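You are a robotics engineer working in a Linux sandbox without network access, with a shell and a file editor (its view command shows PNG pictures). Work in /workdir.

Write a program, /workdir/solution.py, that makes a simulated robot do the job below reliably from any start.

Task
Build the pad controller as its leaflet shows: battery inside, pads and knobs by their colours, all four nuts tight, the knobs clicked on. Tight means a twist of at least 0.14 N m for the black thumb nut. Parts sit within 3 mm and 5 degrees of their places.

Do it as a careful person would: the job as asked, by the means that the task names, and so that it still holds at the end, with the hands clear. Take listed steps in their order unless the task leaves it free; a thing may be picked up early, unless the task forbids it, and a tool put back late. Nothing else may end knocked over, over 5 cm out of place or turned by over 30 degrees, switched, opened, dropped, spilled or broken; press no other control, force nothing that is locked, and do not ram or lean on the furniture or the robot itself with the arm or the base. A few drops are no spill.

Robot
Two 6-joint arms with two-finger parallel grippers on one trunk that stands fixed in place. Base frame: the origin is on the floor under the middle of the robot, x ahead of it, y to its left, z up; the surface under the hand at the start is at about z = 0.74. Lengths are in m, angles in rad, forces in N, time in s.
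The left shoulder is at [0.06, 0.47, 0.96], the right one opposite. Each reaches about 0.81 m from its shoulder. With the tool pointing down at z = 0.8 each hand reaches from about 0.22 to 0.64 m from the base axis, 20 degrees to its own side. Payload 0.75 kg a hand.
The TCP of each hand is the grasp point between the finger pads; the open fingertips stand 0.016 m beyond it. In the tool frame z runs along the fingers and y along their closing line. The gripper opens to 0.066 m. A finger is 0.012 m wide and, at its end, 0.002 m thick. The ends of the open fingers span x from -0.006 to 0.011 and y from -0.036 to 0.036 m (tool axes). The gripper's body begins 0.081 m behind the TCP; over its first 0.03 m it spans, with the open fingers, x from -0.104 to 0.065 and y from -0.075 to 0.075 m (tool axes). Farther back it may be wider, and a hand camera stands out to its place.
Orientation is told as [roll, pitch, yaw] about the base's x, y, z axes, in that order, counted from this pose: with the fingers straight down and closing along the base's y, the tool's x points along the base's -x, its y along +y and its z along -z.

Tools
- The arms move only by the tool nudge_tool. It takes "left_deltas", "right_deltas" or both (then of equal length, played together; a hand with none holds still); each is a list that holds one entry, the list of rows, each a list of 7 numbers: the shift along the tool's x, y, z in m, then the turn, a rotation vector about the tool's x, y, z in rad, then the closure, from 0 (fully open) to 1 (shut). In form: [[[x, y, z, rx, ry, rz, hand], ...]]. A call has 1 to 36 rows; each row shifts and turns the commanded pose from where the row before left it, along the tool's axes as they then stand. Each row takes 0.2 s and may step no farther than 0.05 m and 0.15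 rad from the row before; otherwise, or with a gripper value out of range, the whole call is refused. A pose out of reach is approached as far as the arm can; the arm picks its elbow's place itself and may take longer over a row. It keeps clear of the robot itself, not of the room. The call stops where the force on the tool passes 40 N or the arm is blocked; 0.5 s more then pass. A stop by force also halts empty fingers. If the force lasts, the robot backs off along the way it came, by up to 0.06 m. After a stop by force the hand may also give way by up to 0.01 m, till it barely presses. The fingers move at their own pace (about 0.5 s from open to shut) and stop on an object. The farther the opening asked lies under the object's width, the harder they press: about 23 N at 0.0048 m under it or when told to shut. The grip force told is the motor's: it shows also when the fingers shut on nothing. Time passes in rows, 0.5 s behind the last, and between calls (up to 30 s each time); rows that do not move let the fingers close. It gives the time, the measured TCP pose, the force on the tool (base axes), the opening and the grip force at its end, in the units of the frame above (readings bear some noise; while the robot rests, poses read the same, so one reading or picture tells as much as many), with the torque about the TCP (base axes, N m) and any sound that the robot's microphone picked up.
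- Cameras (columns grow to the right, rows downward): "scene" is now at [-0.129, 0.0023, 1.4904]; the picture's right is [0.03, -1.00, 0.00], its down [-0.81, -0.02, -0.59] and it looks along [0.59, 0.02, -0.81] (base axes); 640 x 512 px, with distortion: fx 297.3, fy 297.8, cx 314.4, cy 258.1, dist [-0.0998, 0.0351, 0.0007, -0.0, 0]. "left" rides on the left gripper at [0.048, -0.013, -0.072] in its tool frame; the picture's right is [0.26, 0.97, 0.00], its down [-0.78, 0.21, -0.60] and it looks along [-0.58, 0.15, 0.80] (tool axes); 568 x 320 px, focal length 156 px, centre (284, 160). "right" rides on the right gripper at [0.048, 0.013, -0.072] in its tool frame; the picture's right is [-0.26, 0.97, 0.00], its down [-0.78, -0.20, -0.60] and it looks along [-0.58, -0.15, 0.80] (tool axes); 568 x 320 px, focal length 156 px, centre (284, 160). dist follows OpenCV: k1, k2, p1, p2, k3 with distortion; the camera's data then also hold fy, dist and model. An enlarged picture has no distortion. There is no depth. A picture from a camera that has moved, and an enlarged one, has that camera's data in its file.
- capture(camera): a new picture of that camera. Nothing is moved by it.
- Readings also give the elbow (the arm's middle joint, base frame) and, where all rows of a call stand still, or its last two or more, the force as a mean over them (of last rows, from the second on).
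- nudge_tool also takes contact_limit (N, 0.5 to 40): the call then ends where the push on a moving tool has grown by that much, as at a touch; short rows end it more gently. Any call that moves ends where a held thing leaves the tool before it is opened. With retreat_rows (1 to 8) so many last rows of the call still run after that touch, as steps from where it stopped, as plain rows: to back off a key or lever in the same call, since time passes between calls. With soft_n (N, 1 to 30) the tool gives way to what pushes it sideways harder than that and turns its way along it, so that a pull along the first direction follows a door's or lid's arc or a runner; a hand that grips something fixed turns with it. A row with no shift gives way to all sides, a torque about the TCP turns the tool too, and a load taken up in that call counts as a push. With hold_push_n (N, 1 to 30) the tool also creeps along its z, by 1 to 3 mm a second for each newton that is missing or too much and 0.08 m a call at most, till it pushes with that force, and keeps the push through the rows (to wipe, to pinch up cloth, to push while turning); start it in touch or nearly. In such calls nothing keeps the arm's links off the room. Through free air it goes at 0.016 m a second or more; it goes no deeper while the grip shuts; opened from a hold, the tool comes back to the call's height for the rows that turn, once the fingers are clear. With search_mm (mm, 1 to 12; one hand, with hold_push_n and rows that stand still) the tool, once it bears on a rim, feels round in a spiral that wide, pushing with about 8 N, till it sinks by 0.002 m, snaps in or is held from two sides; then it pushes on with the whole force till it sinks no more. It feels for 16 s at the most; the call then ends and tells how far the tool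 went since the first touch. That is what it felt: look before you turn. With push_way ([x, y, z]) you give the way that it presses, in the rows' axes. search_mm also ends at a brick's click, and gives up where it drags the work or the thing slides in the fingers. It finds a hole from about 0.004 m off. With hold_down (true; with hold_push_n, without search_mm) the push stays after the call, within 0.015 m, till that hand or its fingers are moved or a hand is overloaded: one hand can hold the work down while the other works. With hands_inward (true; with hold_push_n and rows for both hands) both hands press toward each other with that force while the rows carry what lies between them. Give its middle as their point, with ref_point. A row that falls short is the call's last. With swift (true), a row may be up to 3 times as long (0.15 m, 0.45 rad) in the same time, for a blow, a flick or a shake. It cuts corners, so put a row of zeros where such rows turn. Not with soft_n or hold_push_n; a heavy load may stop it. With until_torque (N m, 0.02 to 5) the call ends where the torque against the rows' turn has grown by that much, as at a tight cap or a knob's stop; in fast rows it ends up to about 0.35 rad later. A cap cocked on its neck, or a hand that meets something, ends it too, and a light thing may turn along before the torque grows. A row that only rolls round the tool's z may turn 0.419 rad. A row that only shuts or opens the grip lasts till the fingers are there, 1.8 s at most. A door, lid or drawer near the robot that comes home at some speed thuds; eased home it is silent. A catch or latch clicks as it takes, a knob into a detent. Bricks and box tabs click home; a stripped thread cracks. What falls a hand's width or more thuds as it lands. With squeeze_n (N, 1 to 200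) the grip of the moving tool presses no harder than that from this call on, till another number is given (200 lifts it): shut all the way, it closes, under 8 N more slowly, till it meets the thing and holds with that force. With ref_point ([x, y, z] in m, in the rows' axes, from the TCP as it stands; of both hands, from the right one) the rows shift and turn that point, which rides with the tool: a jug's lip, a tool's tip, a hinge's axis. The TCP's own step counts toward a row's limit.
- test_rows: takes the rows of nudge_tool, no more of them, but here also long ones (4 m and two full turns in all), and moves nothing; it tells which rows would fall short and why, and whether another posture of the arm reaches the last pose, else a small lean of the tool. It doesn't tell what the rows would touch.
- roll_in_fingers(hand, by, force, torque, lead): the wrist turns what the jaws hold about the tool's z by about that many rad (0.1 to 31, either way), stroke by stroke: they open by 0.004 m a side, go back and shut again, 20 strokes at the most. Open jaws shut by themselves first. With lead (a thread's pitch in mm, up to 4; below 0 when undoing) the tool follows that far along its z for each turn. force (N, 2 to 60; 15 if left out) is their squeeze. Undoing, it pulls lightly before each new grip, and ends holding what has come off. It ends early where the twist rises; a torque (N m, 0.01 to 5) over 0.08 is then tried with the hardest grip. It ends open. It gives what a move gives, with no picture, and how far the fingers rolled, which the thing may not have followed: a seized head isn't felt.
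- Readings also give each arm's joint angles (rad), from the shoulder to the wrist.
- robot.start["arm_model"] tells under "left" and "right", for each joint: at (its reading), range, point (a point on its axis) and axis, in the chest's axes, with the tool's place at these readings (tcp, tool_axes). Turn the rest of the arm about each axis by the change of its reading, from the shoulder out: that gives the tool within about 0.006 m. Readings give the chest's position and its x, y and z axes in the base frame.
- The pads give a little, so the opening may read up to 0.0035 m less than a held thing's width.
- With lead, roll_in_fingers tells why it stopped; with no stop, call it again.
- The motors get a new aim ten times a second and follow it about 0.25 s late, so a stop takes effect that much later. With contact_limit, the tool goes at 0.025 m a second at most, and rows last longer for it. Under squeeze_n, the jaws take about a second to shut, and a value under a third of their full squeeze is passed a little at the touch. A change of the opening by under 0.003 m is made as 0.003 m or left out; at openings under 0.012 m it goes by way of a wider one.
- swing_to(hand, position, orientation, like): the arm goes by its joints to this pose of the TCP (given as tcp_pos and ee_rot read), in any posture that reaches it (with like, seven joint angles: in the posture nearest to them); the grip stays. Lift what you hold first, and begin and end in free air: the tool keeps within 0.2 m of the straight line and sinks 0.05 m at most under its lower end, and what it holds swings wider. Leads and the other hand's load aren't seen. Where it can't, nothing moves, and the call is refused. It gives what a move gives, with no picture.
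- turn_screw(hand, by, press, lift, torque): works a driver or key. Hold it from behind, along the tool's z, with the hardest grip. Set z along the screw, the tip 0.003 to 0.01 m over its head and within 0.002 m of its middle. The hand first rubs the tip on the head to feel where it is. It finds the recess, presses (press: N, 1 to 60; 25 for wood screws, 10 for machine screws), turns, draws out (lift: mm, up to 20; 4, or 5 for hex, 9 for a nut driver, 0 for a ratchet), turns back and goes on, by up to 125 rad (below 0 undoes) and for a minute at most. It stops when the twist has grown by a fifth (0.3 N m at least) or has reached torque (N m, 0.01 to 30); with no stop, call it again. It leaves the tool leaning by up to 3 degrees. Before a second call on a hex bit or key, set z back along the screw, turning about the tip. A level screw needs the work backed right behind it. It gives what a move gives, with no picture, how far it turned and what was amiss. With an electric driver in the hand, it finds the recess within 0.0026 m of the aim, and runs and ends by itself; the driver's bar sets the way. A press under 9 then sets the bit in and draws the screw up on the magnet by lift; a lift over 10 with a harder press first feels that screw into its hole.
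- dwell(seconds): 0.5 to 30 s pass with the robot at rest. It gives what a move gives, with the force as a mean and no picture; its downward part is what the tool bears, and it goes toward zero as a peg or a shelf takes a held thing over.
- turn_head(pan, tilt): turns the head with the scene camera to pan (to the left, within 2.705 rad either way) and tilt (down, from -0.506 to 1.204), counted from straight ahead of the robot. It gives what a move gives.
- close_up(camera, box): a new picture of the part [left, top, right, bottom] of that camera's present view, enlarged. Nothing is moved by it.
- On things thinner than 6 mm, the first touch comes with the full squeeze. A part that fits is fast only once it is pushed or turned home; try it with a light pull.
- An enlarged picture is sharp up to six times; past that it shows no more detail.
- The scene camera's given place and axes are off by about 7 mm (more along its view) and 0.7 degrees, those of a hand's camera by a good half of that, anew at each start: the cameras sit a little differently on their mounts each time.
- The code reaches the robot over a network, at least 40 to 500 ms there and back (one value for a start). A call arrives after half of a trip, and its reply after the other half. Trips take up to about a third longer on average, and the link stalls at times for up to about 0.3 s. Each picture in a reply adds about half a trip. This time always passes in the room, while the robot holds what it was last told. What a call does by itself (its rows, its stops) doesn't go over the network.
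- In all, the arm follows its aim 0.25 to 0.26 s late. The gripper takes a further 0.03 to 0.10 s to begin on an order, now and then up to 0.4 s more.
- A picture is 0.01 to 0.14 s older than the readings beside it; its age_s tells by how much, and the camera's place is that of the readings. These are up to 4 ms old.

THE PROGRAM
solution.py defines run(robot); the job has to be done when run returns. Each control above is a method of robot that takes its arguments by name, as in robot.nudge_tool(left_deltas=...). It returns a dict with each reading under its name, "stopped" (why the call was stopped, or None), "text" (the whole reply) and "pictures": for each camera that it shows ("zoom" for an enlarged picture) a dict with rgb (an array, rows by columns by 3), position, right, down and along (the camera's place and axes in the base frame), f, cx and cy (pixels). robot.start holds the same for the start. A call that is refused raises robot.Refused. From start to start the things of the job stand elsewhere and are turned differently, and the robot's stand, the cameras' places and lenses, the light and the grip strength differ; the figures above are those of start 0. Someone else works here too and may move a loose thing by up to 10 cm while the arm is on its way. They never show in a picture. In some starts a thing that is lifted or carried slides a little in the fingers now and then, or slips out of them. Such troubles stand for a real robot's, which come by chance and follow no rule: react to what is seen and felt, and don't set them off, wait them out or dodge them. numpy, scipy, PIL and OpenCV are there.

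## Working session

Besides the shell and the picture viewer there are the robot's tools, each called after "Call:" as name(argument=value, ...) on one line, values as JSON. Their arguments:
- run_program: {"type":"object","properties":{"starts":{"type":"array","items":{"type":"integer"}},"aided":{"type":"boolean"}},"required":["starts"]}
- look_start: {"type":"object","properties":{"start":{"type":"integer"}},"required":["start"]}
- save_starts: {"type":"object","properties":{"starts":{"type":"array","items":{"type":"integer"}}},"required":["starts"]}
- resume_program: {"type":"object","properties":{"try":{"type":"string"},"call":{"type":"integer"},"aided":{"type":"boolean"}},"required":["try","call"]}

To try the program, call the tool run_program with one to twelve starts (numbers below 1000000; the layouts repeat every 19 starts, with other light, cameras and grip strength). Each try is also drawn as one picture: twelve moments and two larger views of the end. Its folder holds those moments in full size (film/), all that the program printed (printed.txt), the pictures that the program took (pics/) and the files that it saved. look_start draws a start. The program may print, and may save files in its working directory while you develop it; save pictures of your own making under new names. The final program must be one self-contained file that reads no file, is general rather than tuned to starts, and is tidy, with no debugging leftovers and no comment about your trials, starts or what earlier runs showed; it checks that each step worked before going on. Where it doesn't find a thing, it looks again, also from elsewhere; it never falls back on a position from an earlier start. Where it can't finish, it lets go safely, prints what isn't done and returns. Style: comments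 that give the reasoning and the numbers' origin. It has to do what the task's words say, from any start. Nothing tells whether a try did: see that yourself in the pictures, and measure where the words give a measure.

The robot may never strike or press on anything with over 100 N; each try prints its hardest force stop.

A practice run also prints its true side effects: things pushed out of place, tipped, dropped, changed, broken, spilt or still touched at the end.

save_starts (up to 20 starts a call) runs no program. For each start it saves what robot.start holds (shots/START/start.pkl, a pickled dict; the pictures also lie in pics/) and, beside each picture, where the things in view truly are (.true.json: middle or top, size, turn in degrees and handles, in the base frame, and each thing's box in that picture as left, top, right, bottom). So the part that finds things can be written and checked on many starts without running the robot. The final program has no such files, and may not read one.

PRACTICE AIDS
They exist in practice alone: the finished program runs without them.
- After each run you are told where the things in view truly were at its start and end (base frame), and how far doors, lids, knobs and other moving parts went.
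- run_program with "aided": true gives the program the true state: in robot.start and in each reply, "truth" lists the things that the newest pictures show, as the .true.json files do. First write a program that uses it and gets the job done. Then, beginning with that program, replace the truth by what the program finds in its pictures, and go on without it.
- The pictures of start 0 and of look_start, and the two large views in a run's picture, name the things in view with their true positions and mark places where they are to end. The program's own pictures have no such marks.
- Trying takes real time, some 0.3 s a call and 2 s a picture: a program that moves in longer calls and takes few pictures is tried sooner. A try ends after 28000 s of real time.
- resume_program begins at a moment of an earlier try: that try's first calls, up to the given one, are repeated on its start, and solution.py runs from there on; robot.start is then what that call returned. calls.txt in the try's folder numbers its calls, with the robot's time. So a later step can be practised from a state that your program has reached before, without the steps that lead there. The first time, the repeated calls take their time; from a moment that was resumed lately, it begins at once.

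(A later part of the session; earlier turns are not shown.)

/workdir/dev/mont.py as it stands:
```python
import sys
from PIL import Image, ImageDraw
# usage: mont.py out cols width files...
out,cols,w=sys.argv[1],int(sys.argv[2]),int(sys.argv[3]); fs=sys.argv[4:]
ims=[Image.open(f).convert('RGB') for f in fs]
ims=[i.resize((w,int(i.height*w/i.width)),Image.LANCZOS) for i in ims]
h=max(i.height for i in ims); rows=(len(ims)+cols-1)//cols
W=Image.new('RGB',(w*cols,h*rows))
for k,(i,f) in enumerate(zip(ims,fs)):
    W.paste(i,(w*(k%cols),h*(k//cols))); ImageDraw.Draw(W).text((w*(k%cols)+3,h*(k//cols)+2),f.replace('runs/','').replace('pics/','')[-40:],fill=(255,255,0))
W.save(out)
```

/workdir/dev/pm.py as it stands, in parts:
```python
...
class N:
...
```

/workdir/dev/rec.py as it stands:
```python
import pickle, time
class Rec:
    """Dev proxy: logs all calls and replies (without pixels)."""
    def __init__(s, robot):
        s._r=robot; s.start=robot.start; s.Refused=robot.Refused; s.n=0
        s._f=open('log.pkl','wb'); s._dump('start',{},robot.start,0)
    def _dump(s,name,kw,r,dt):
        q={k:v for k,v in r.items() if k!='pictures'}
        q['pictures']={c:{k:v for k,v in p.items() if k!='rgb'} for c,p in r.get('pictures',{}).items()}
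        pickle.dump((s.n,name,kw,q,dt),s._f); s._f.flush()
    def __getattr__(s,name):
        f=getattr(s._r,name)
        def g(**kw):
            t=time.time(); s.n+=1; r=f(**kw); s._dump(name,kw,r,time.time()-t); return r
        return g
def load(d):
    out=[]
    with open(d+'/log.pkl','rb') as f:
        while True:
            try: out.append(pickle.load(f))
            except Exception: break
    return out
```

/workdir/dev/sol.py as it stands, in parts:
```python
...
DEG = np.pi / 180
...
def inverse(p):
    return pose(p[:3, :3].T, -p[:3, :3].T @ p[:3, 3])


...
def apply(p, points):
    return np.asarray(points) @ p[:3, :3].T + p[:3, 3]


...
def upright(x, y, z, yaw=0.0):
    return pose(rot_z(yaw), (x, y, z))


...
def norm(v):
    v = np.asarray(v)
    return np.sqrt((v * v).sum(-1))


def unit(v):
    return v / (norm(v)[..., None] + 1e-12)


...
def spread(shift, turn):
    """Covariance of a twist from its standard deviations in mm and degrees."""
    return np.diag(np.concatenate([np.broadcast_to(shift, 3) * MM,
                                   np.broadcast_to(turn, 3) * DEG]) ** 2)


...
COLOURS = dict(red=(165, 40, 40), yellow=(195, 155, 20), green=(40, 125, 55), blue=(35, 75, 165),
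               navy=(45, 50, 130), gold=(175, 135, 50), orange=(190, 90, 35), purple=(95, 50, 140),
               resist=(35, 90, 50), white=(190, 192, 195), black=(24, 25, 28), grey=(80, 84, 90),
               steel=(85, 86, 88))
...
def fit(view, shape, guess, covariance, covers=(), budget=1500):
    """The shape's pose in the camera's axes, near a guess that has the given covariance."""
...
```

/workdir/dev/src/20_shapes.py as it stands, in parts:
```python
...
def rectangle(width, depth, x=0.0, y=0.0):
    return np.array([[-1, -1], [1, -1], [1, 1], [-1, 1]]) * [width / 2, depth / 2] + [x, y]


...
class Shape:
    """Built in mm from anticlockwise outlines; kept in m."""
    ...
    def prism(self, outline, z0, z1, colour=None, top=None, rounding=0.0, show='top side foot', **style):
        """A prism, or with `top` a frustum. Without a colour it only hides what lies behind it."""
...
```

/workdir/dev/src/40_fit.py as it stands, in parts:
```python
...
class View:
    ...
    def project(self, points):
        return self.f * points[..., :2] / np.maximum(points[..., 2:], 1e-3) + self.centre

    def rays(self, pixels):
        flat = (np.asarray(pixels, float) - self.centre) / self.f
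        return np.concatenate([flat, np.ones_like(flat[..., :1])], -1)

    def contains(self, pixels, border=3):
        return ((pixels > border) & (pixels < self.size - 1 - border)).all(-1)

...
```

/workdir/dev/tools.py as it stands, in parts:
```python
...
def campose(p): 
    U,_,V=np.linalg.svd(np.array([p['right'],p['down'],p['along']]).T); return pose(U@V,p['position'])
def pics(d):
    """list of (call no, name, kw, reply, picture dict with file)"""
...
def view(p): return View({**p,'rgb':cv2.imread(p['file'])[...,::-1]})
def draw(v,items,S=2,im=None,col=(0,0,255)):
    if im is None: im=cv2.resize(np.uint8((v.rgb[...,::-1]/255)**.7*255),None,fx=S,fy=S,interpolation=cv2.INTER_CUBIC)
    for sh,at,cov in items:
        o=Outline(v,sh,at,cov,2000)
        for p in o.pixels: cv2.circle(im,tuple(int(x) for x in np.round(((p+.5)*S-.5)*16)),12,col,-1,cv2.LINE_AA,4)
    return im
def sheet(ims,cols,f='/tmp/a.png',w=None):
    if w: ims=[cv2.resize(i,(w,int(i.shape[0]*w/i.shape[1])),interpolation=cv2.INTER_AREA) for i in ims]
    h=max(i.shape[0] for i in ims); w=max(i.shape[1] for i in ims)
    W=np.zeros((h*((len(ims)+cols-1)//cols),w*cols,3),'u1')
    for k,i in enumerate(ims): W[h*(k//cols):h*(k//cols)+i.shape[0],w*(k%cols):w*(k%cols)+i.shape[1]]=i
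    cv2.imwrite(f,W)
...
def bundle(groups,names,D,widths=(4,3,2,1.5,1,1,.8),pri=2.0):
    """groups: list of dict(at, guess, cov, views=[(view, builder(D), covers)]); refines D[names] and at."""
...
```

View /workdir/start0/pics/000_scene.png

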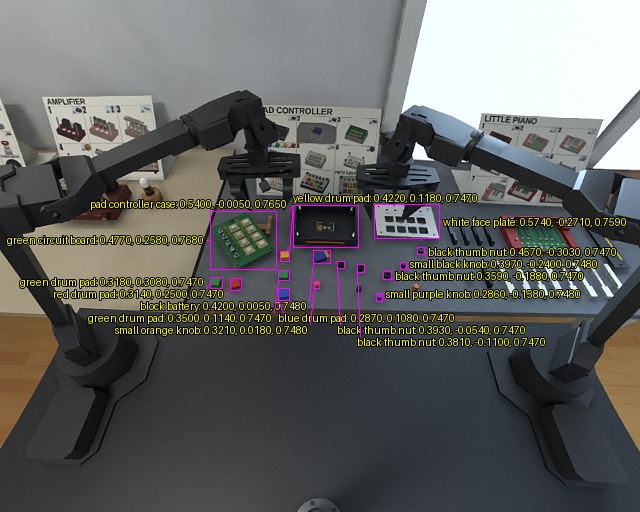

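```bash
cd /workdir; python dev/mont.py /tmp/a.png 3 640 runs/006_start19/pics/00{5,6,7}_zoom.png runs/006_start20/pics/00{5,6,7}_zoom.png runs/006_start23/pics/00{5,6,7}_zoom.png; cat runs/006_start19/solution.py; python - <<'E'
import json
for s in range(19):
    t=json.load(open(f'/workdir/shots/{s}/pics/000_scene.true.json'))
    if s==0: print(json.dumps(t)[:1500])
E
```

```text
import numpy as np, pickle, os, sys, time
sys.path.insert(0,'/workdir/dev')
from rec import Rec
from kin import *
def run(robot):
    t0=time.time()
    robot=Rec(robot)
    tr={t['name'].split()[-1]:t for t in robot.start['truth']}
    def park(h): return robot.swing_to(hand=h,position=[0.36,0.47 if h=='left' else -0.47,1.0],orientation=[0,0,0])
    park('left');park('right')
    robot.turn_head(pan=0,tilt=0.93)
    robot.capture(camera='scene')
    for u in (95,235,375): robot.close_up(camera='scene',box=[u,182,u+160,310])
    c=robot.capture(camera='scene')['pictures']['scene']
    def px(p):
        d=np.array(p)-c['position']; z=d@c['along']
        return c['cx']+c['f']*(d@c['right'])/z, c['cy']+c['f']*(d@c['down'])/z
    for k in ('case','board','plate'):
        u,v=px(tr[k]['centre']); robot.close_up(camera='scene',box=[u-50,v-40,u+50,v+40])
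    u,v=px(np.array(tr['case']['centre'])+[0.16,-0.02,0.08]); robot.close_up(camera='scene',box=[u-75,v-60,u+75,v+60])
    rng=np.random.default_rng(int(abs(tr['case']['centre'][1])*1e3))
    for h,k in (('left','board'),('right','plate')):
        n=0
        for it in range(3000):
            R=Rz(rng.uniform(-2.2,2.2))@Ry(rng.uniform(-.45,.45))@Rx(rng.uniform(-.25,.25))@R0
            tgt=np.array(tr[k if n<9 else 'case']['centre'])
            T=pose(R,tgt-R@[0.035,rng.uniform(-.02,.02),rng.uniform(0.09,0.13)])
            with np.errstate(all='ignore'): q=ik(T,h)
            if not np.isfinite(q).all() or q[1]>1.15 or q[2]<0.45 or abs(q[5])>2.8 or abs(q[3])>1 or q[4]<0.5 or q[4]>2.1: continue
            if T[0,3]>tr['plate']['centre'][0]-0.02 or T[2,3]<0.85: continue
            try:
                if n in (0,9): robot.swing_to(hand=h,position=list(T[:3,3]+[0,0,0.06]),orientation=list(Rot.from_matrix(R@R0.T).as_euler('xyz')),like=list(np.insert(q,2,0)))
                robot.swing_to(hand=h,position=list(T[:3,3]),orientation=list(Rot.from_matrix(R@R0.T).as_euler('xyz')),like=list(np.insert(q,2,0)))
            except robot.Refused as e: continue
            robot.close_up(camera=h,box=[94,0,474,214])
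            n+=1
            if n==9:
                for g in (0.3,0.6,0.8,0.0):
                    robot.nudge_tool(**{h+'_deltas':[[[0,0,0,0,0,0,g]]]}); robot.close_up(camera=h,box=[204,85,364,175])
            if n==12: break
        park(h)
    print(round(t0%10000),round(time.time()-t0))
{"time_s": 0.0, "things": [{"name": "pad controller case", "centre": [0.54, -0.005, 0.765], "size": [0.2, 0.144, 0.051], "yaw": -90.0, "tilt": 0, "foot_top_z": [0.74, 0.791], "box": [293, 205, 358, 247]}, {"name": "block battery", "centre": [0.42, 0.005, 0.748], "size": [0.048, 0.026, 0.017], "yaw": 113.0, "tilt": 0, "foot_top_z": [0.74, 0.757], "box": [313, 250, 330, 263]}, {"name": "green circuit board", "centre": [0.477, 0.258, 0.768], "size": [0.19, 0.134, 0.021], "yaw": 37.0, "tilt": 2, "foot_top_z": [0.753, 0.782], "box": [210, 211, 276, 269]}, {"name": "yellow drum pad", "centre": [0.422, 0.118, 0.747], "size": [0.026, 0.026, 0.015], "yaw": 8.0, "tilt": 0, "foot_top_z": [0.74, 0.755], "box": [280, 251, 289, 261]}, {"name": "green drum pad", "centre": [0.318, 0.308, 0.747], "size": [0.026, 0.026, 0.015], "yaw": -93.0, "tilt": 0, "foot_top_z": [0.74, 0.755], "box": [210, 277, 222, 288]}, {"name": "blue drum pad", "centre": [0.287, 0.108, 0.747], "size": [0.026, 0.026, 0.015], "yaw": -78.0, "tilt": 0, "foot_top_z": [0.74, 0.755], "box": [278, 288, 289, 300]}, {"name": "red drum pad", "centre": [0.314, 0.25, 0.747], "size": [0.026, 0.026, 0.015], "yaw": 108.0, "tilt": 0, "foot_top_z": [0.74, 0.755], "box": [230, 278, 241, 290]}, {"name": "green drum pad", "centre": [0.35, 0.114, 0.747], "size": [0.026, 0.026, 0.015], "yaw": 85.0, "tilt": 0, "foot_top_z": [0.74, 0.755], "box": [278, 270, 289, 280]}, {"name": "white face plate", "centre": [0.574, -0.271, 0.759], "size": [0.2Traceback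 (most recent call last):
  File "/workdir/dev/mont.py", line 5, in <module>
    ims=[Image.open(f).convert('RGB') for f in fs]
         ~~~~~~~~~~^^^
    fp = builtins.open(filename, "rb")
FileNotFoundError: [Errno 2] No such file or directory: 'runs/006_start20/pics/005_zoom.png'
```

View /tmp/a.png

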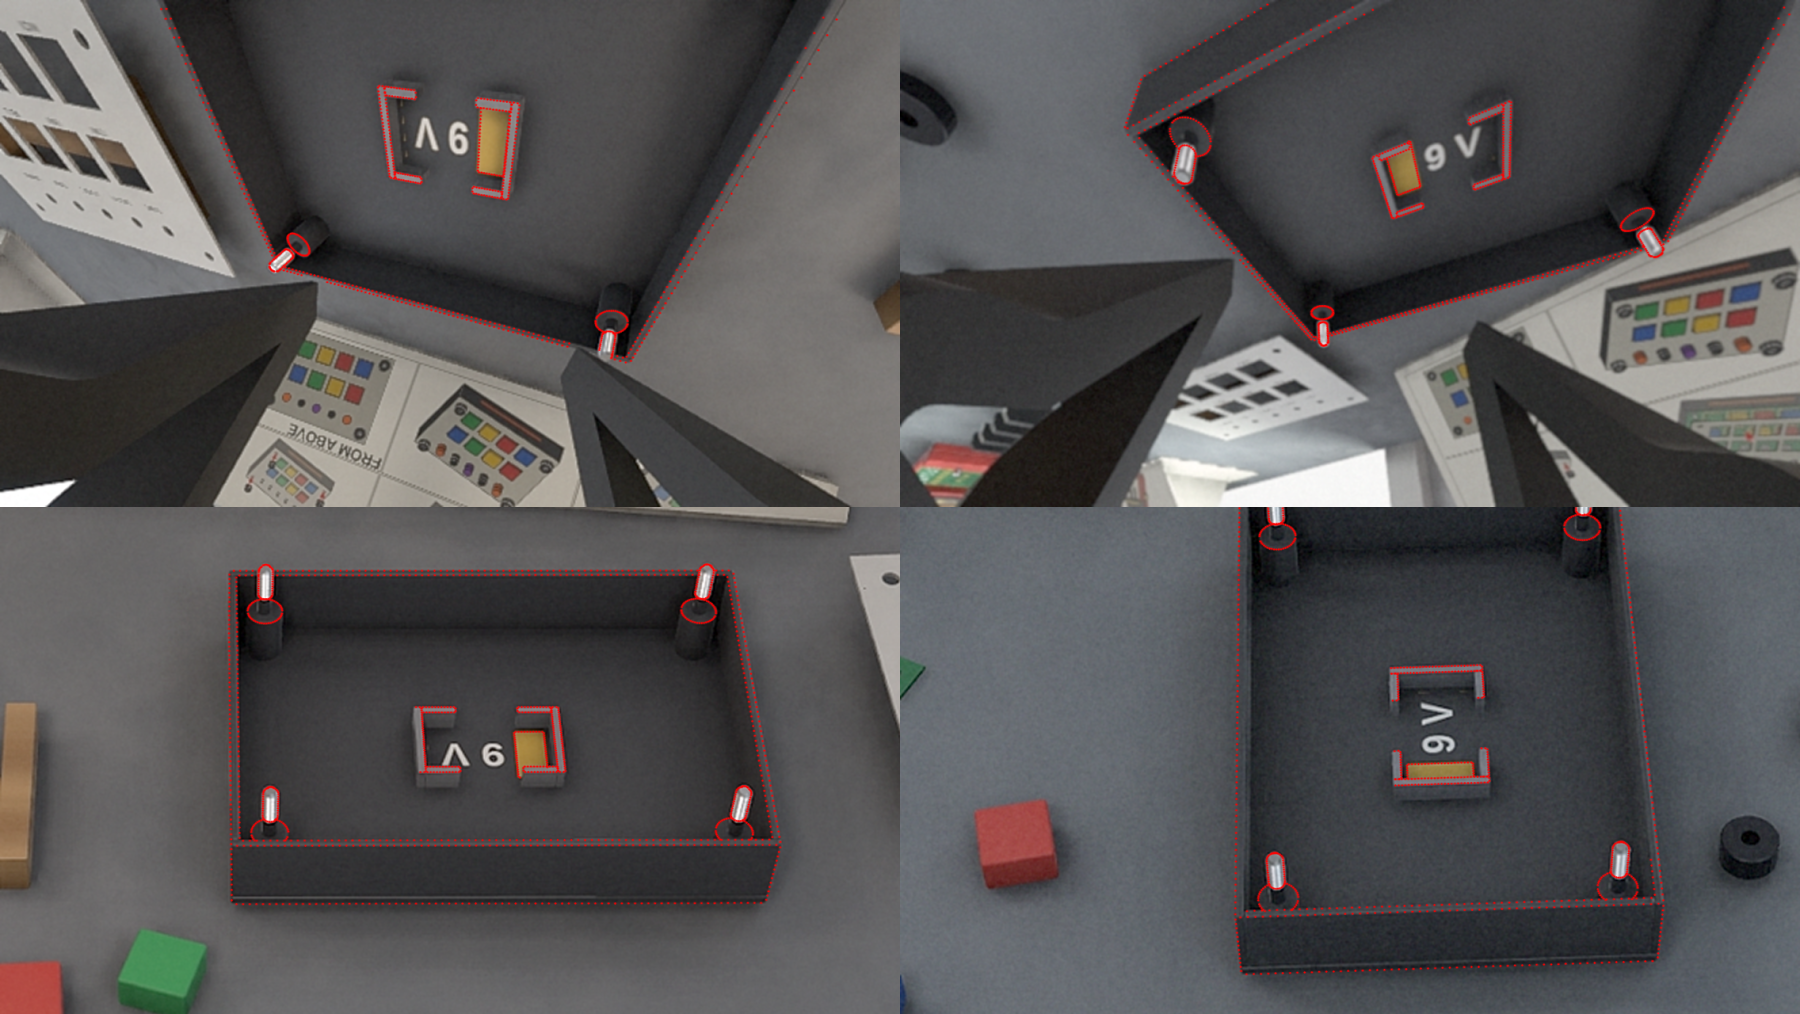

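```bash
cd /workdir; python - <<'E'
import sys; sys.path.insert(0,'dev')
from tools import *
ims=[]
for s in (19,20,23):
    P=pics(f'runs/006_start{s}')
    ims+=[cv2.imread(p[4]['file']) for p in P[1:4]]
sheet(ims,3)
for s in range(19):
    t=json.load(open(f'/workdir/shots/{s}/pics/000_scene.true.json'))['things']
    g=lambda n:[(x['centre'][:2],x['yaw'],x['tilt'],x['foot_top_z'][0]) for x in t if n in x['name']][0]
    print(s,'case',g('case')[:2],'board',g('board'),'plate',g('plate')[:2],'bat',g('battery')[:2])
E
```

```text
0 case ([0.54, -0.005], -90.0) board ([0.477, 0.258], 37.0, 2, 0.753) plate ([0.574, -0.271], -91.0) bat ([0.42, 0.005], 113.0)
1 case ([0.589, -0.038], -95.0) board ([0.435, 0.248], 169.0, 2, 0.751) plate ([0.586, -0.281], -76.0) bat ([0.462, -0.118], 75.0)
2 case ([0.531, 0.023], 73.0) board ([0.463, 0.356], 117.0, 6, 0.74) plate ([0.629, -0.233], -98.0) bat ([0.309, 0.036], -98.0)
3 case ([0.615, 0.136], -96.0) board ([0.553, 0.393], -56.0, 3, 0.752) plate ([0.617, -0.116], -89.0) bat ([0.392, 0.111], 138.0)
4 case ([0.64, -0.105], -90.0) board ([0.702, 0.161], 98.0, 9, 0.74) plate ([0.631, -0.352], -90.0) bat ([0.508, -0.144], 33.0)
5 case ([0.565, 0.09], 97.0) board ([0.343, 0.38], -106.0, 6, 0.74) plate ([0.558, -0.164], -91.0) bat ([0.303, 0.082], -126.0)
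6 case ([0.563, 0.018], 91.0) board ([0.475, 0.272], 162.0, 1, 0.755) plate ([0.562, -0.281], -92.0) bat ([0.443, -0.017], 52.0)
7 case ([0.563, -0.101], 90.0) board ([0.525, 0.221], -13.0, 12, 0.74) plate ([0.595, -0.358], -86.0) bat ([0.4, -0.072], -173.0)
8 case ([0.615, -0.068], -75.0) board ([0.517, 0.274], 176.0, 9, 0.74) plate ([0.624, -0.311], -79.0) bat ([0.465, -0.092], 89.0)
9 case ([0.597, 0.053], 77.0) board ([0.511, 0.376], 84.0, 3, 0.751) plate ([0.621, -0.221], -72.0) bat ([0.396, 0.095], 79.0)
10 case ([0.54, -0.005], -90.0) board ([0.458, 0.227], -179.0, 1, 0.755) plate ([0.564, -0.244], -99.0) bat ([0.403, 0.014], 25.0)
11 case ([0.572, -0.047], 2.0) board ([0.514, 0.222], -77.0, 9, 0.74) plate ([0.546, -0.246], -93.0) bat ([0.419, 0.005], 72.0)
12 case ([0.552, -0.002], -90.0) board ([0.374, 0.375], 87.0, 6, 0.74) plate ([0.575, -0.257], -95.0) bat ([0.357, 0.074], -161.0)
13 case ([0.583, 0.031], 90.0) board ([0.637, 0.282], -142.0, 10, 0.745) plate ([0.601, -0.278], -95.0) bat ([0.397, 0.059], -142.0)
14 case ([0.572, 0.012], -90.0) board ([0.568, 0.338], 20.0, 9, 0.74) plate ([0.577, -0.26], -86.0) bat ([0.432, -0.003], 102.0)
15 case ([0.494, 0.006], 2.0) board ([0.517, 0.316], 64.0, 0, 0.74) plate ([0.575, -0.285], -77.0) bat ([0.347, -0.094], -98.0)
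16 case ([0.585, 0.036], -79.0) board ([0.556, 0.323], 139.0, 9, 0.74) plate ([0.599, -0.262], -91.0) bat ([0.375, 0.16], 118.0)
17 case ([0.553, 0.072], 13.0) board ([0.496, 0.324], 155.0, 1, 0.755) plate ([0.549, -0.239], -93.0) bat ([0.406, 0.092], 83.0)
18 case ([0.557, -0.021], -87.0) board ([0.506, 0.275], 12.0, 9, 0.74) plate ([0.553, -0.253], -94.0) bat ([0.377, 0.027], 166.0)
```

View /tmp/a.png

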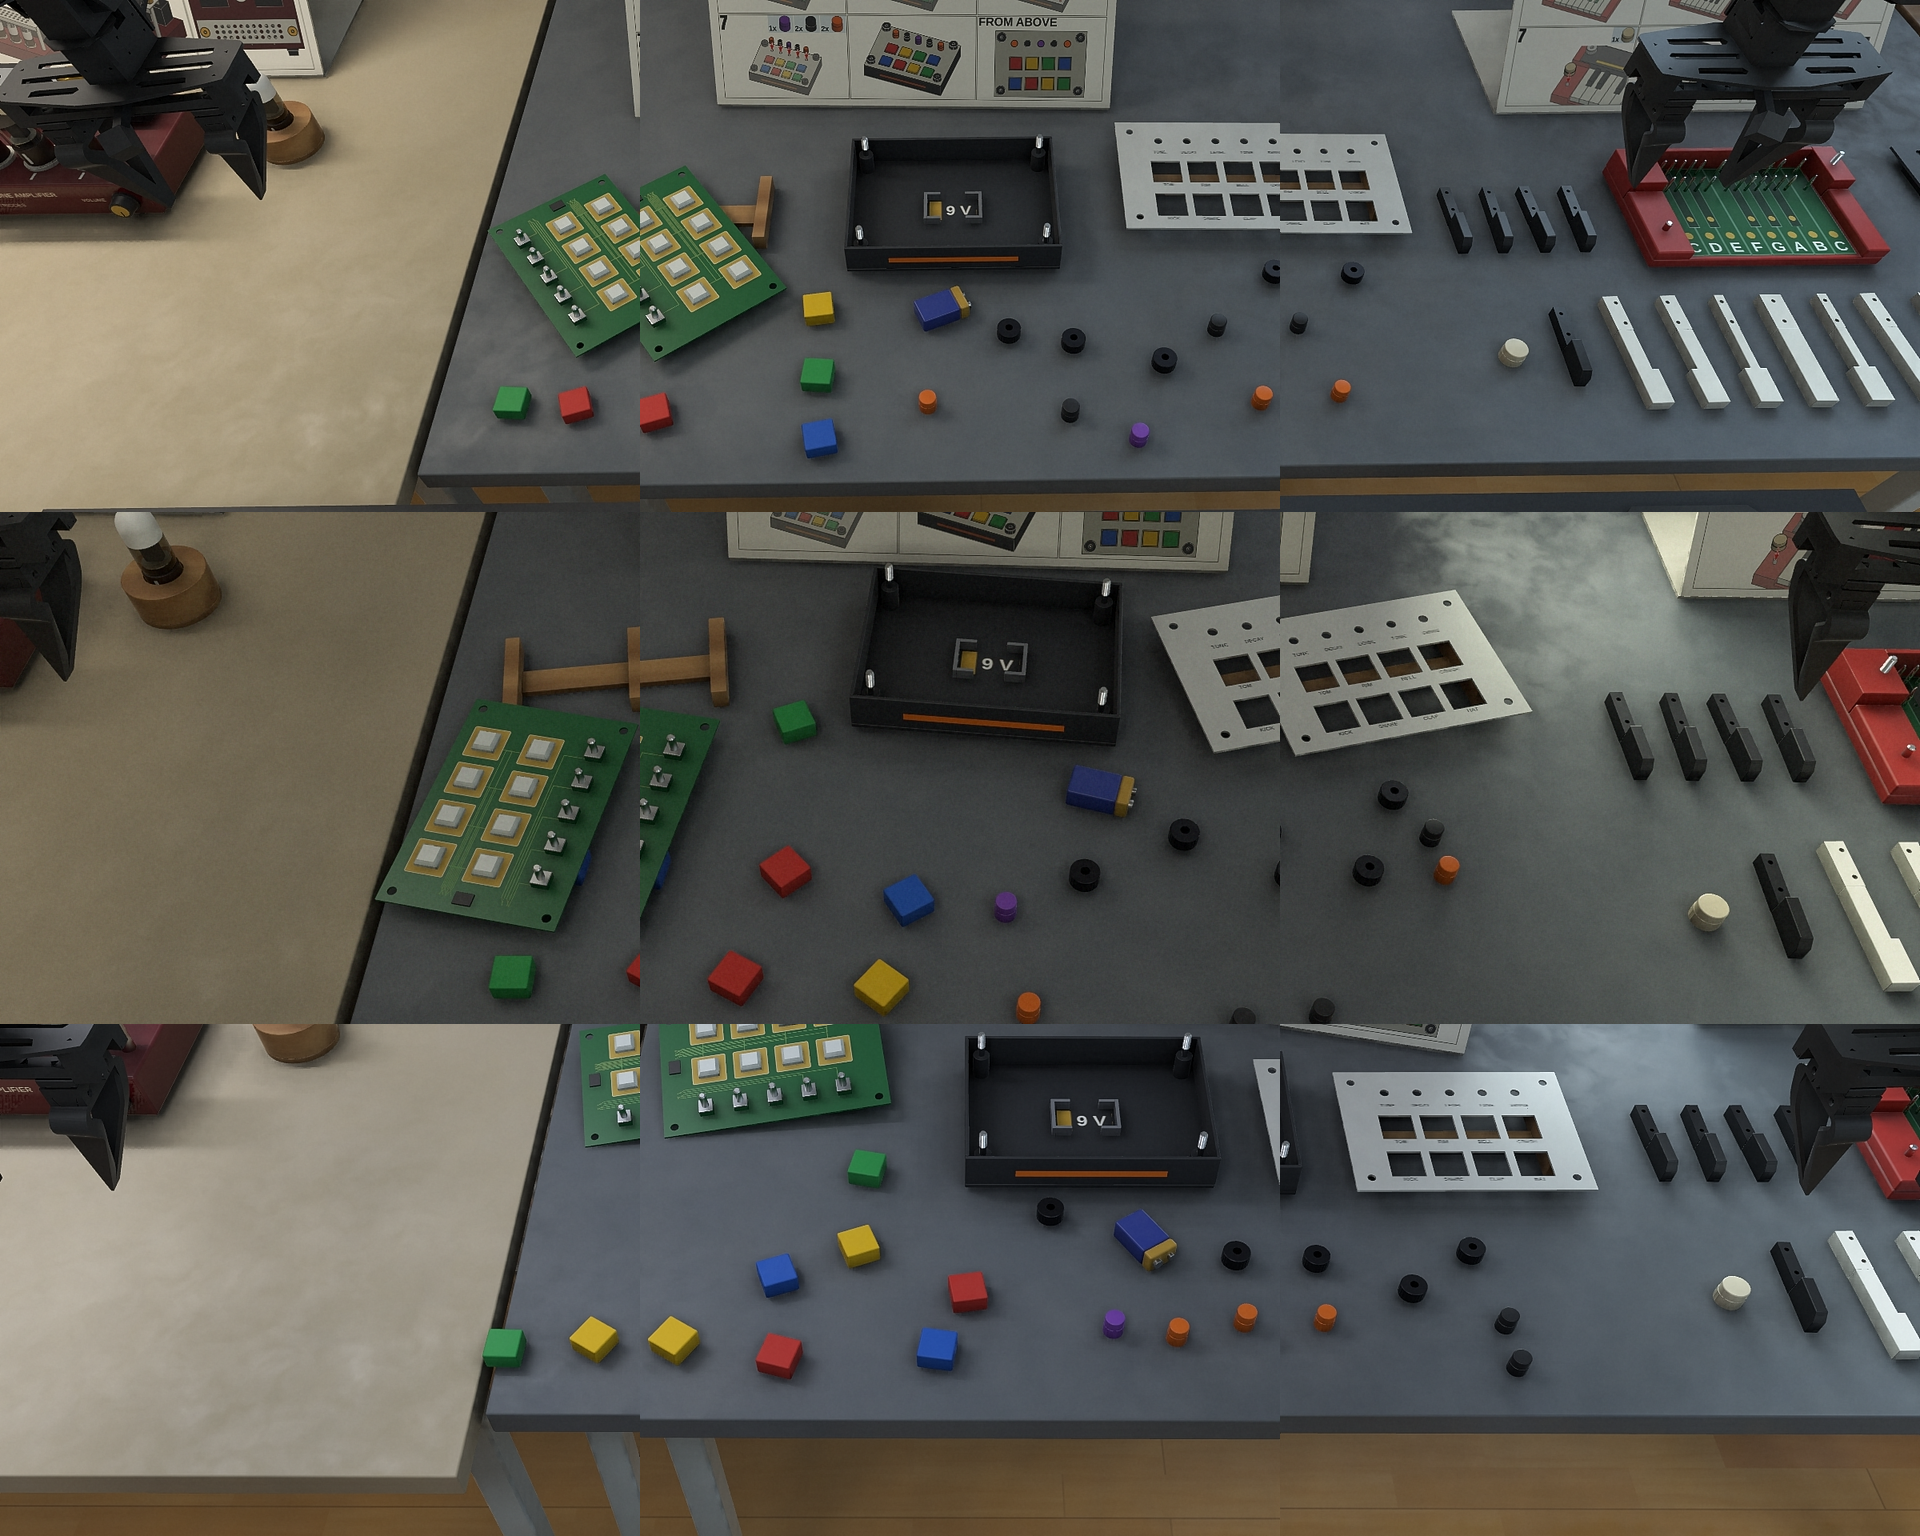

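```bash
cd /workdir
cat runs/007_start0/solution.py; python - <<'E'
import sys; sys.path.insert(0,'dev')
from tools import *
P=pics('runs/007_start0'); print(len(P))
sheet([cv2.imread(p[4]['file']) for p in P],3)
E
```

```text
import numpy as np, pickle, os, sys, time
sys.path.insert(0,'/workdir/dev')
from rec import Rec
from kin import *
def run(robot):
    robot=Rec(robot)
    def go(h,p,R): return robot.swing_to(hand=h,position=list(p),orientation=list(Rot.from_matrix(R).as_euler('xyz')))
    def look(h,p,zs):
        c=robot.capture(camera=h)['pictures'][h]
        for P,z in zip(p,zs):
            d=np.array(P)-c['position']; w=d@c['along']
            u,v=c['cx']+c['f']*(d@c['right'])/w, c['cy']+c['f']*(d@c['down'])/w
            W,H=c['rgb'].shape[1]/z/2,c['rgb'].shape[0]/z/2
            u=np.clip(u,W,W*(2*z-1));v=np.clip(v,H,H*(2*z-1))
            robot.close_up(camera=h,box=[u-W,v-H,u+W,v+H])
    go('right',[.36,-.47,1.],np.eye(3))
    go('left',[.42,.3,.95],Rz(0.6))
    go('left',[.46,.30,.815],Rz(0.6)); look('left',[[.42,.27,.77],[.45,.24,.77]],[3,3])
    go('left',[.44,.33,.81],Rz(-0.9)@Ry(-.8)); look('left',[[.448,.297,.77],[.448,.297,.77],[.477,.258,.77]],[2,4,3])
    go('left',[.45,.25,.92],Rz(-0.9)@Ry(-.8))
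    go('left',[.47,.12,.825],Rz(-0.8)@Ry(-.8)); look('left',[[.48,.083,.78]]*2+[[.54,0,.75]],[2,5,3])
    go('left',[.535,.0,.82],Rz(-0.8)@Ry(-.6)); look('left',[[.54,-0.005,.745]]*2,[2,4])
    go('left',[.40,.15,.9],Rz(-0.9)@Ry(-.8))
    go('left',[.325,.02,.785],Rz(-1)@Ry(-.8)); look('left',[[.321,.018,.748],[.42,0.005,.748]],[4,3])
    go('left',[.39,-.045,.785],Rz(-1)@Ry(-.8)); look('left',[[.393,-.054,.748],[.42,0.005,.748]],[4,2])
    go('left',[.36,.1,.95],Rz(0))
    go('left',[.25,.0,1.05],Ry(0.5))
    look('scene',[[.26,0,1.1]],[4])
    go('left',[.25,.0,1.05],Ry(0.5)@Rz(-1.57))
    look('scene',[[.26,0,1.1]],[3])
    go('left',[.25,.0,1.05],Ry(0.5)@Rz(-3.14))
    look('scene',[[.26,0,1.1]],[3])
20
```

View /tmp/a.png

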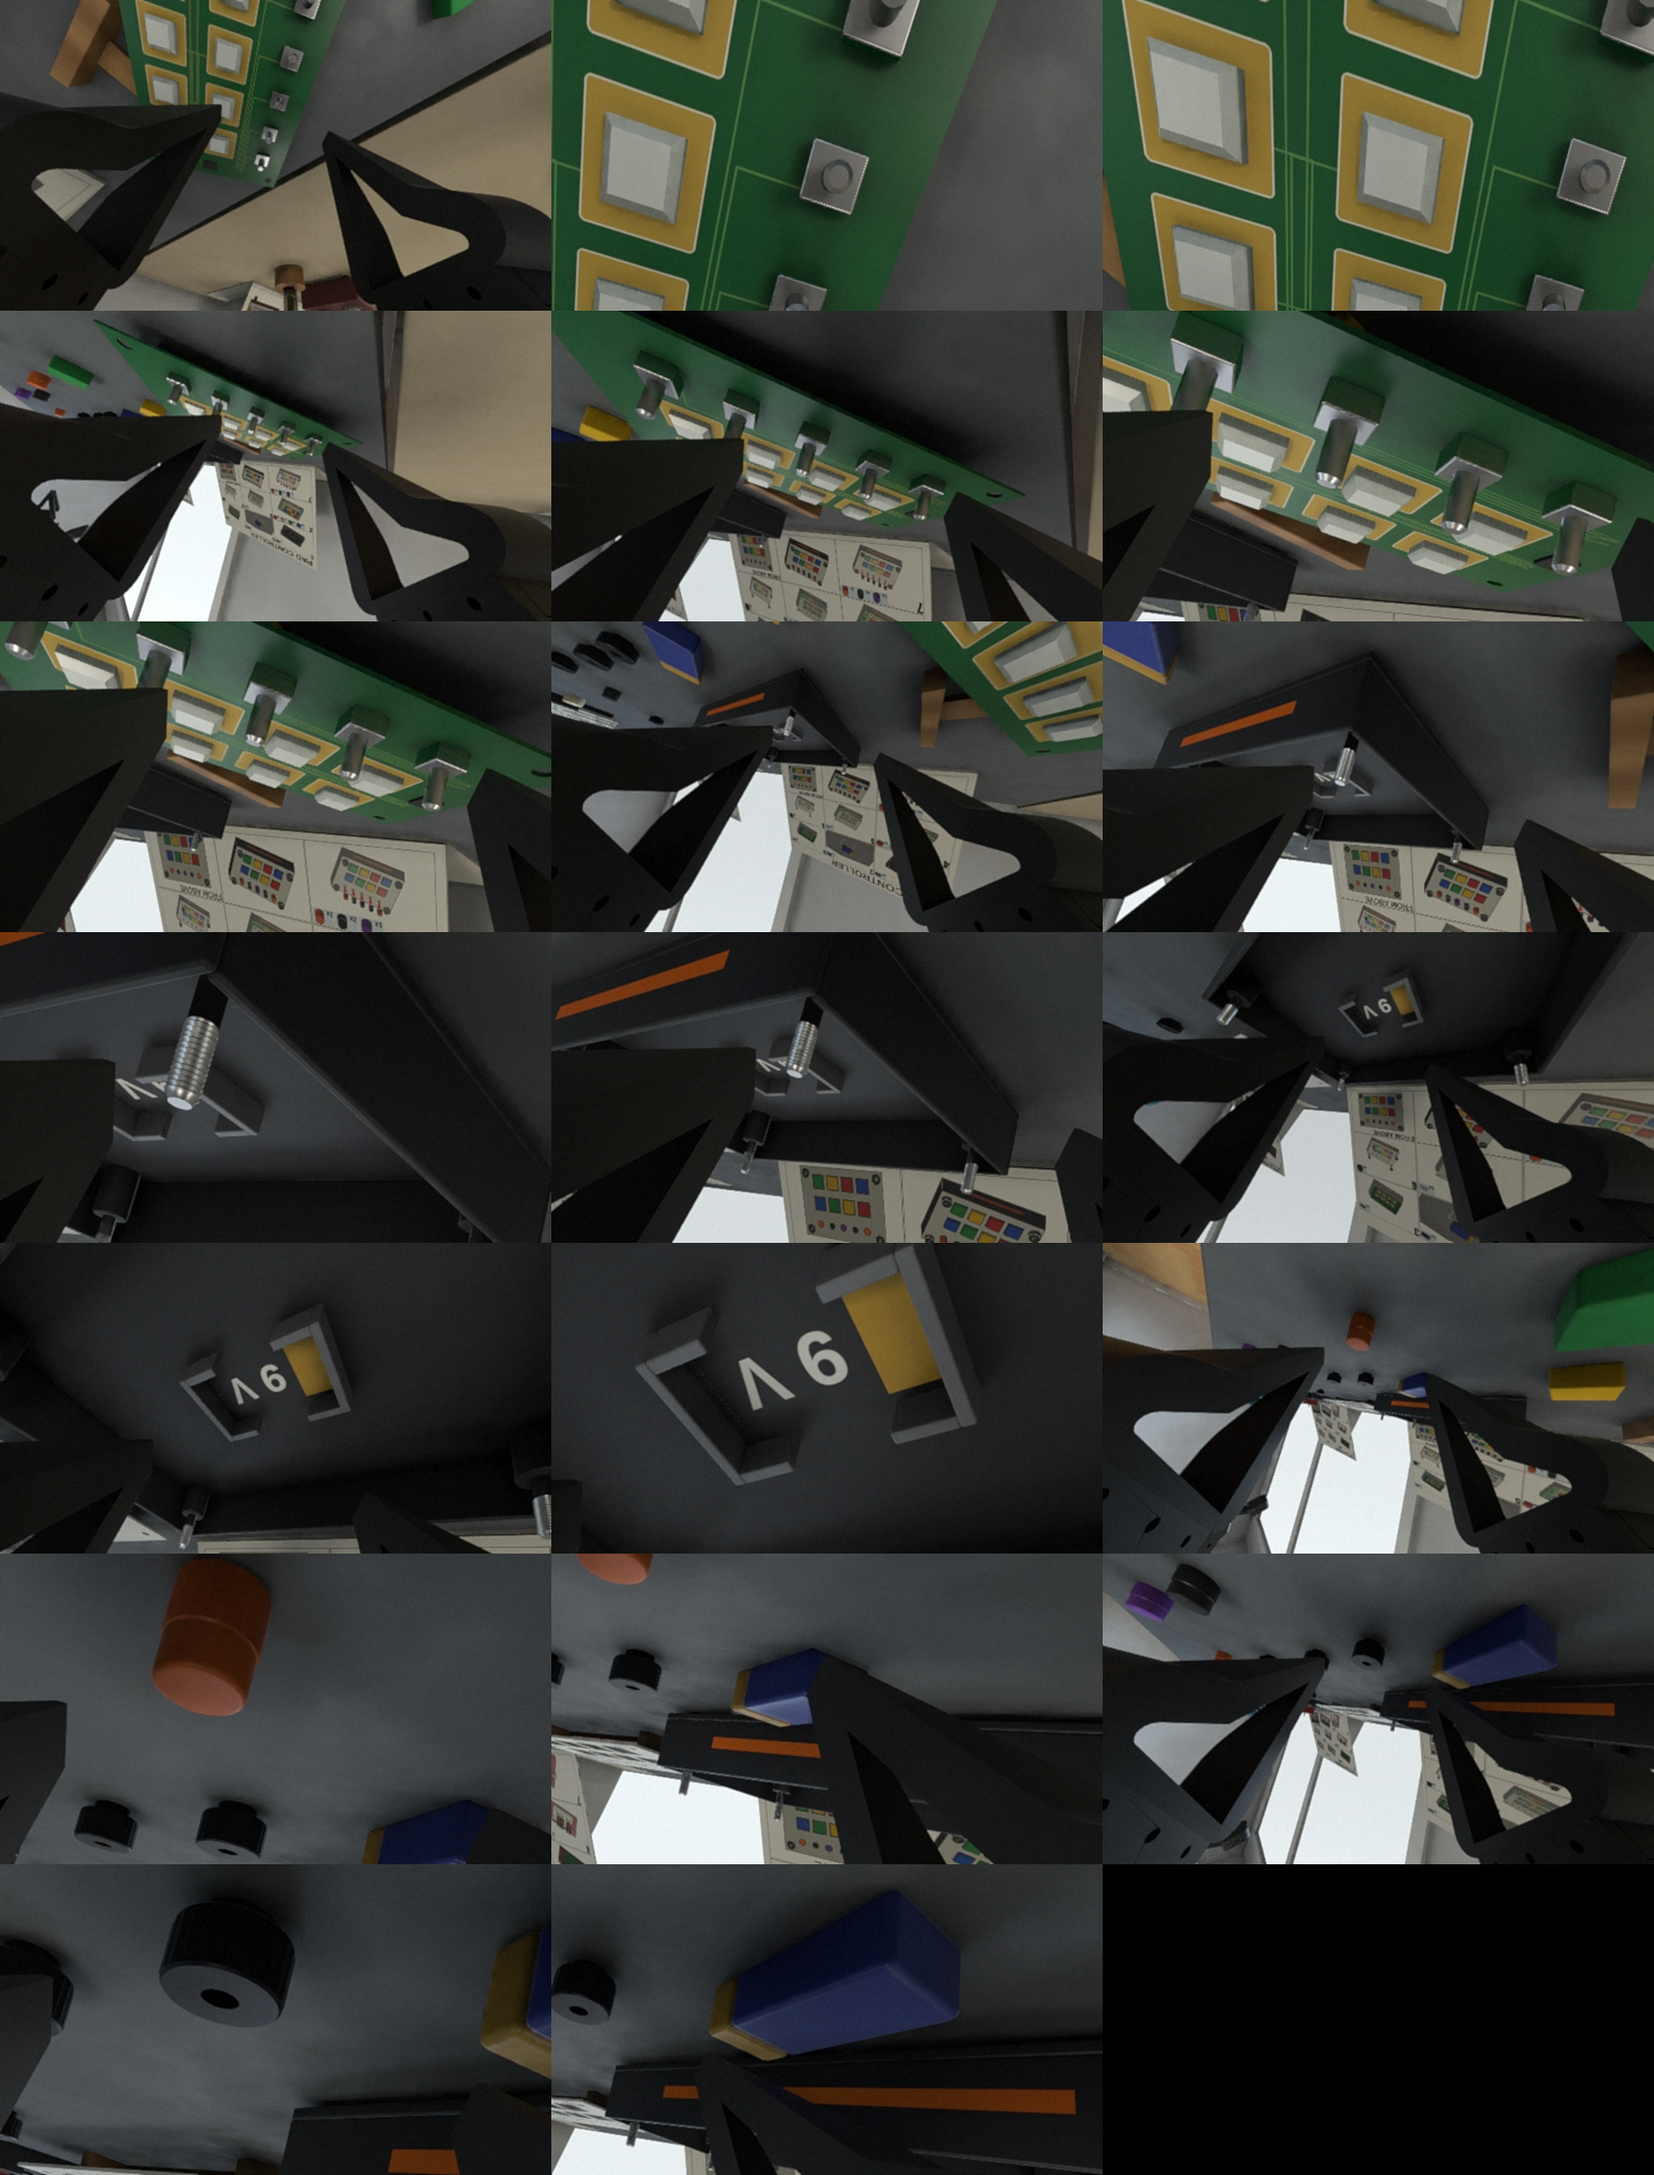

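```bash
cd /workdir; cat > /tmp/m1.py <<'E'
import sys; sys.path.insert(0,'dev')
from tools import *
import pm
from pm import D
P=pics('runs/007_start0')
T=json.load(open('shots/0/pics/000_scene.true.json'))['things']
def tp(t): return upright(*t['centre'][:2],0.74,t['yaw']*DEG)
near=lambda p:min(T,key=lambda t:norm(np.array(t['centre'][:2])-p))
ims=[]
def battery(d):
    d=pm.N(d); s=Shape(1.2)
    s.prism(rectangle(24-d.batg,d.batw,(24+d.batg)/2),0,d.bath,'navy',rounding=d.batr,crease=.2)
    s.prism(rectangle(d.batg-d.bat0,d.batw,(d.bat0+d.batg)/2),0,d.bath,'gold',rounding=d.batr,crease=.2)
    return s
for k,p,b,names,px in ((12,[.321,.018],pm.knob,['knh','knt','kns','knr'],(218,85)),(15,[.393,-.054],pm.nut,['nutf','nutr','nuthole','nutfd'],(235,100)),(16,[.42,.005],battery,['batg','bat0','batr','bath'],(275,110))):
  for k in [dict({12:15,15:18,16:19})[k]]:
    v=view(P[k][4]); g=inverse(campose(P[k][4]))@tp(near(p))
    c=apply(g,[0,0,.008]); g[:3,3]+=unit(v.rays(px))*norm(c)-c
    f=fit(v,b(D),g,spread(2,3),budget=20000)
    G=dict(at=f.at,guess=g,cov=spread(5,4),views=[(v,b,())])
    bundle([G],names,D,widths=(6,5,4,3,2,1.5,1,1))
    ims.append(draw(v,[(b(D),G['at'],())]))
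# scene tiles
for key,b,names in (('pad',None,['padh','padr']),('battery',battery,['batg','bat0','batr']),('nut',pm.nut,['nutf','nut','nuthole']),('knob',None,['knt','kn','knr'])):
    Gs=[]; B={}
    for s in (19,20,21,22,23,24):
        P=pics(f'runs/006_start{s}'); T=P[0][3]['truth']
        for p in P[1:4]:
            v=view(p[4]); C=campose(p[4])
            for t in T:
                if not t['name'].endswith(key): continue
                col=[w for w in t['name'].split() if w in COLOURS]
                bb=b or B.setdefault(col[0],(lambda c:(lambda d:getattr(pm,key)(d,c)))(col[0]))
                g=inverse(C)@tp(t)
                if not v.contains(v.project(g[:3,3]),50): continue
                f=fit(v,bb(D),g,spread([8,8,.01],[.01,.01,1]),budget=3000)
                if f.support>.6: Gs.append(dict(at=f.at,guess=f.at,cov=spread([3,3,.5],[.3,.3,3]),views=[(v,bb,())]))
    print(key,len(Gs)); D2=dict(D); bundle(Gs,names+(['pad'] if key=='pad' else []),D2,widths=(2,1.5,1,1,.7))
sheet(ims,2,w=800)
E
python /tmp/m1.py
```

```text
{'knh': (17.2, 1.14), 'knt': (14.35, 0.29), 'kns': (9.86, 2.0), 'knr': (0.76, 0.97)}
{'nutf': (3.97, 0.32), 'nutr': (0.94, 0.32), 'nuthole': (6.44, 0.13), 'nutfd': (11.77, 0.31)}
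{'batg': (-13.0, 2.0), 'bat0': (-22.03, 1.99), 'batr': (2.0, 2.0), 'bath': (18.03, 0.73)}
pad 33
{'padh': (14.1, 0.1), 'padr': (0.05, 0.12), 'pad': (25.2, 0.05)}
battery 4
{'batg': (-13.0, 2.0), 'bat0': (-22.03, 2.0), 'batr': (2.13, 1.81)}
nut 22
{'nutf': (3.87, 0.14), 'nut': (20.83, 0.08), 'nuthole': (6.08, 0.06)}
knob 4
{'knt': (14.11, 0.17), 'kn': (14.77, 0.2), 'knr': (0.89, 0.31)}
```

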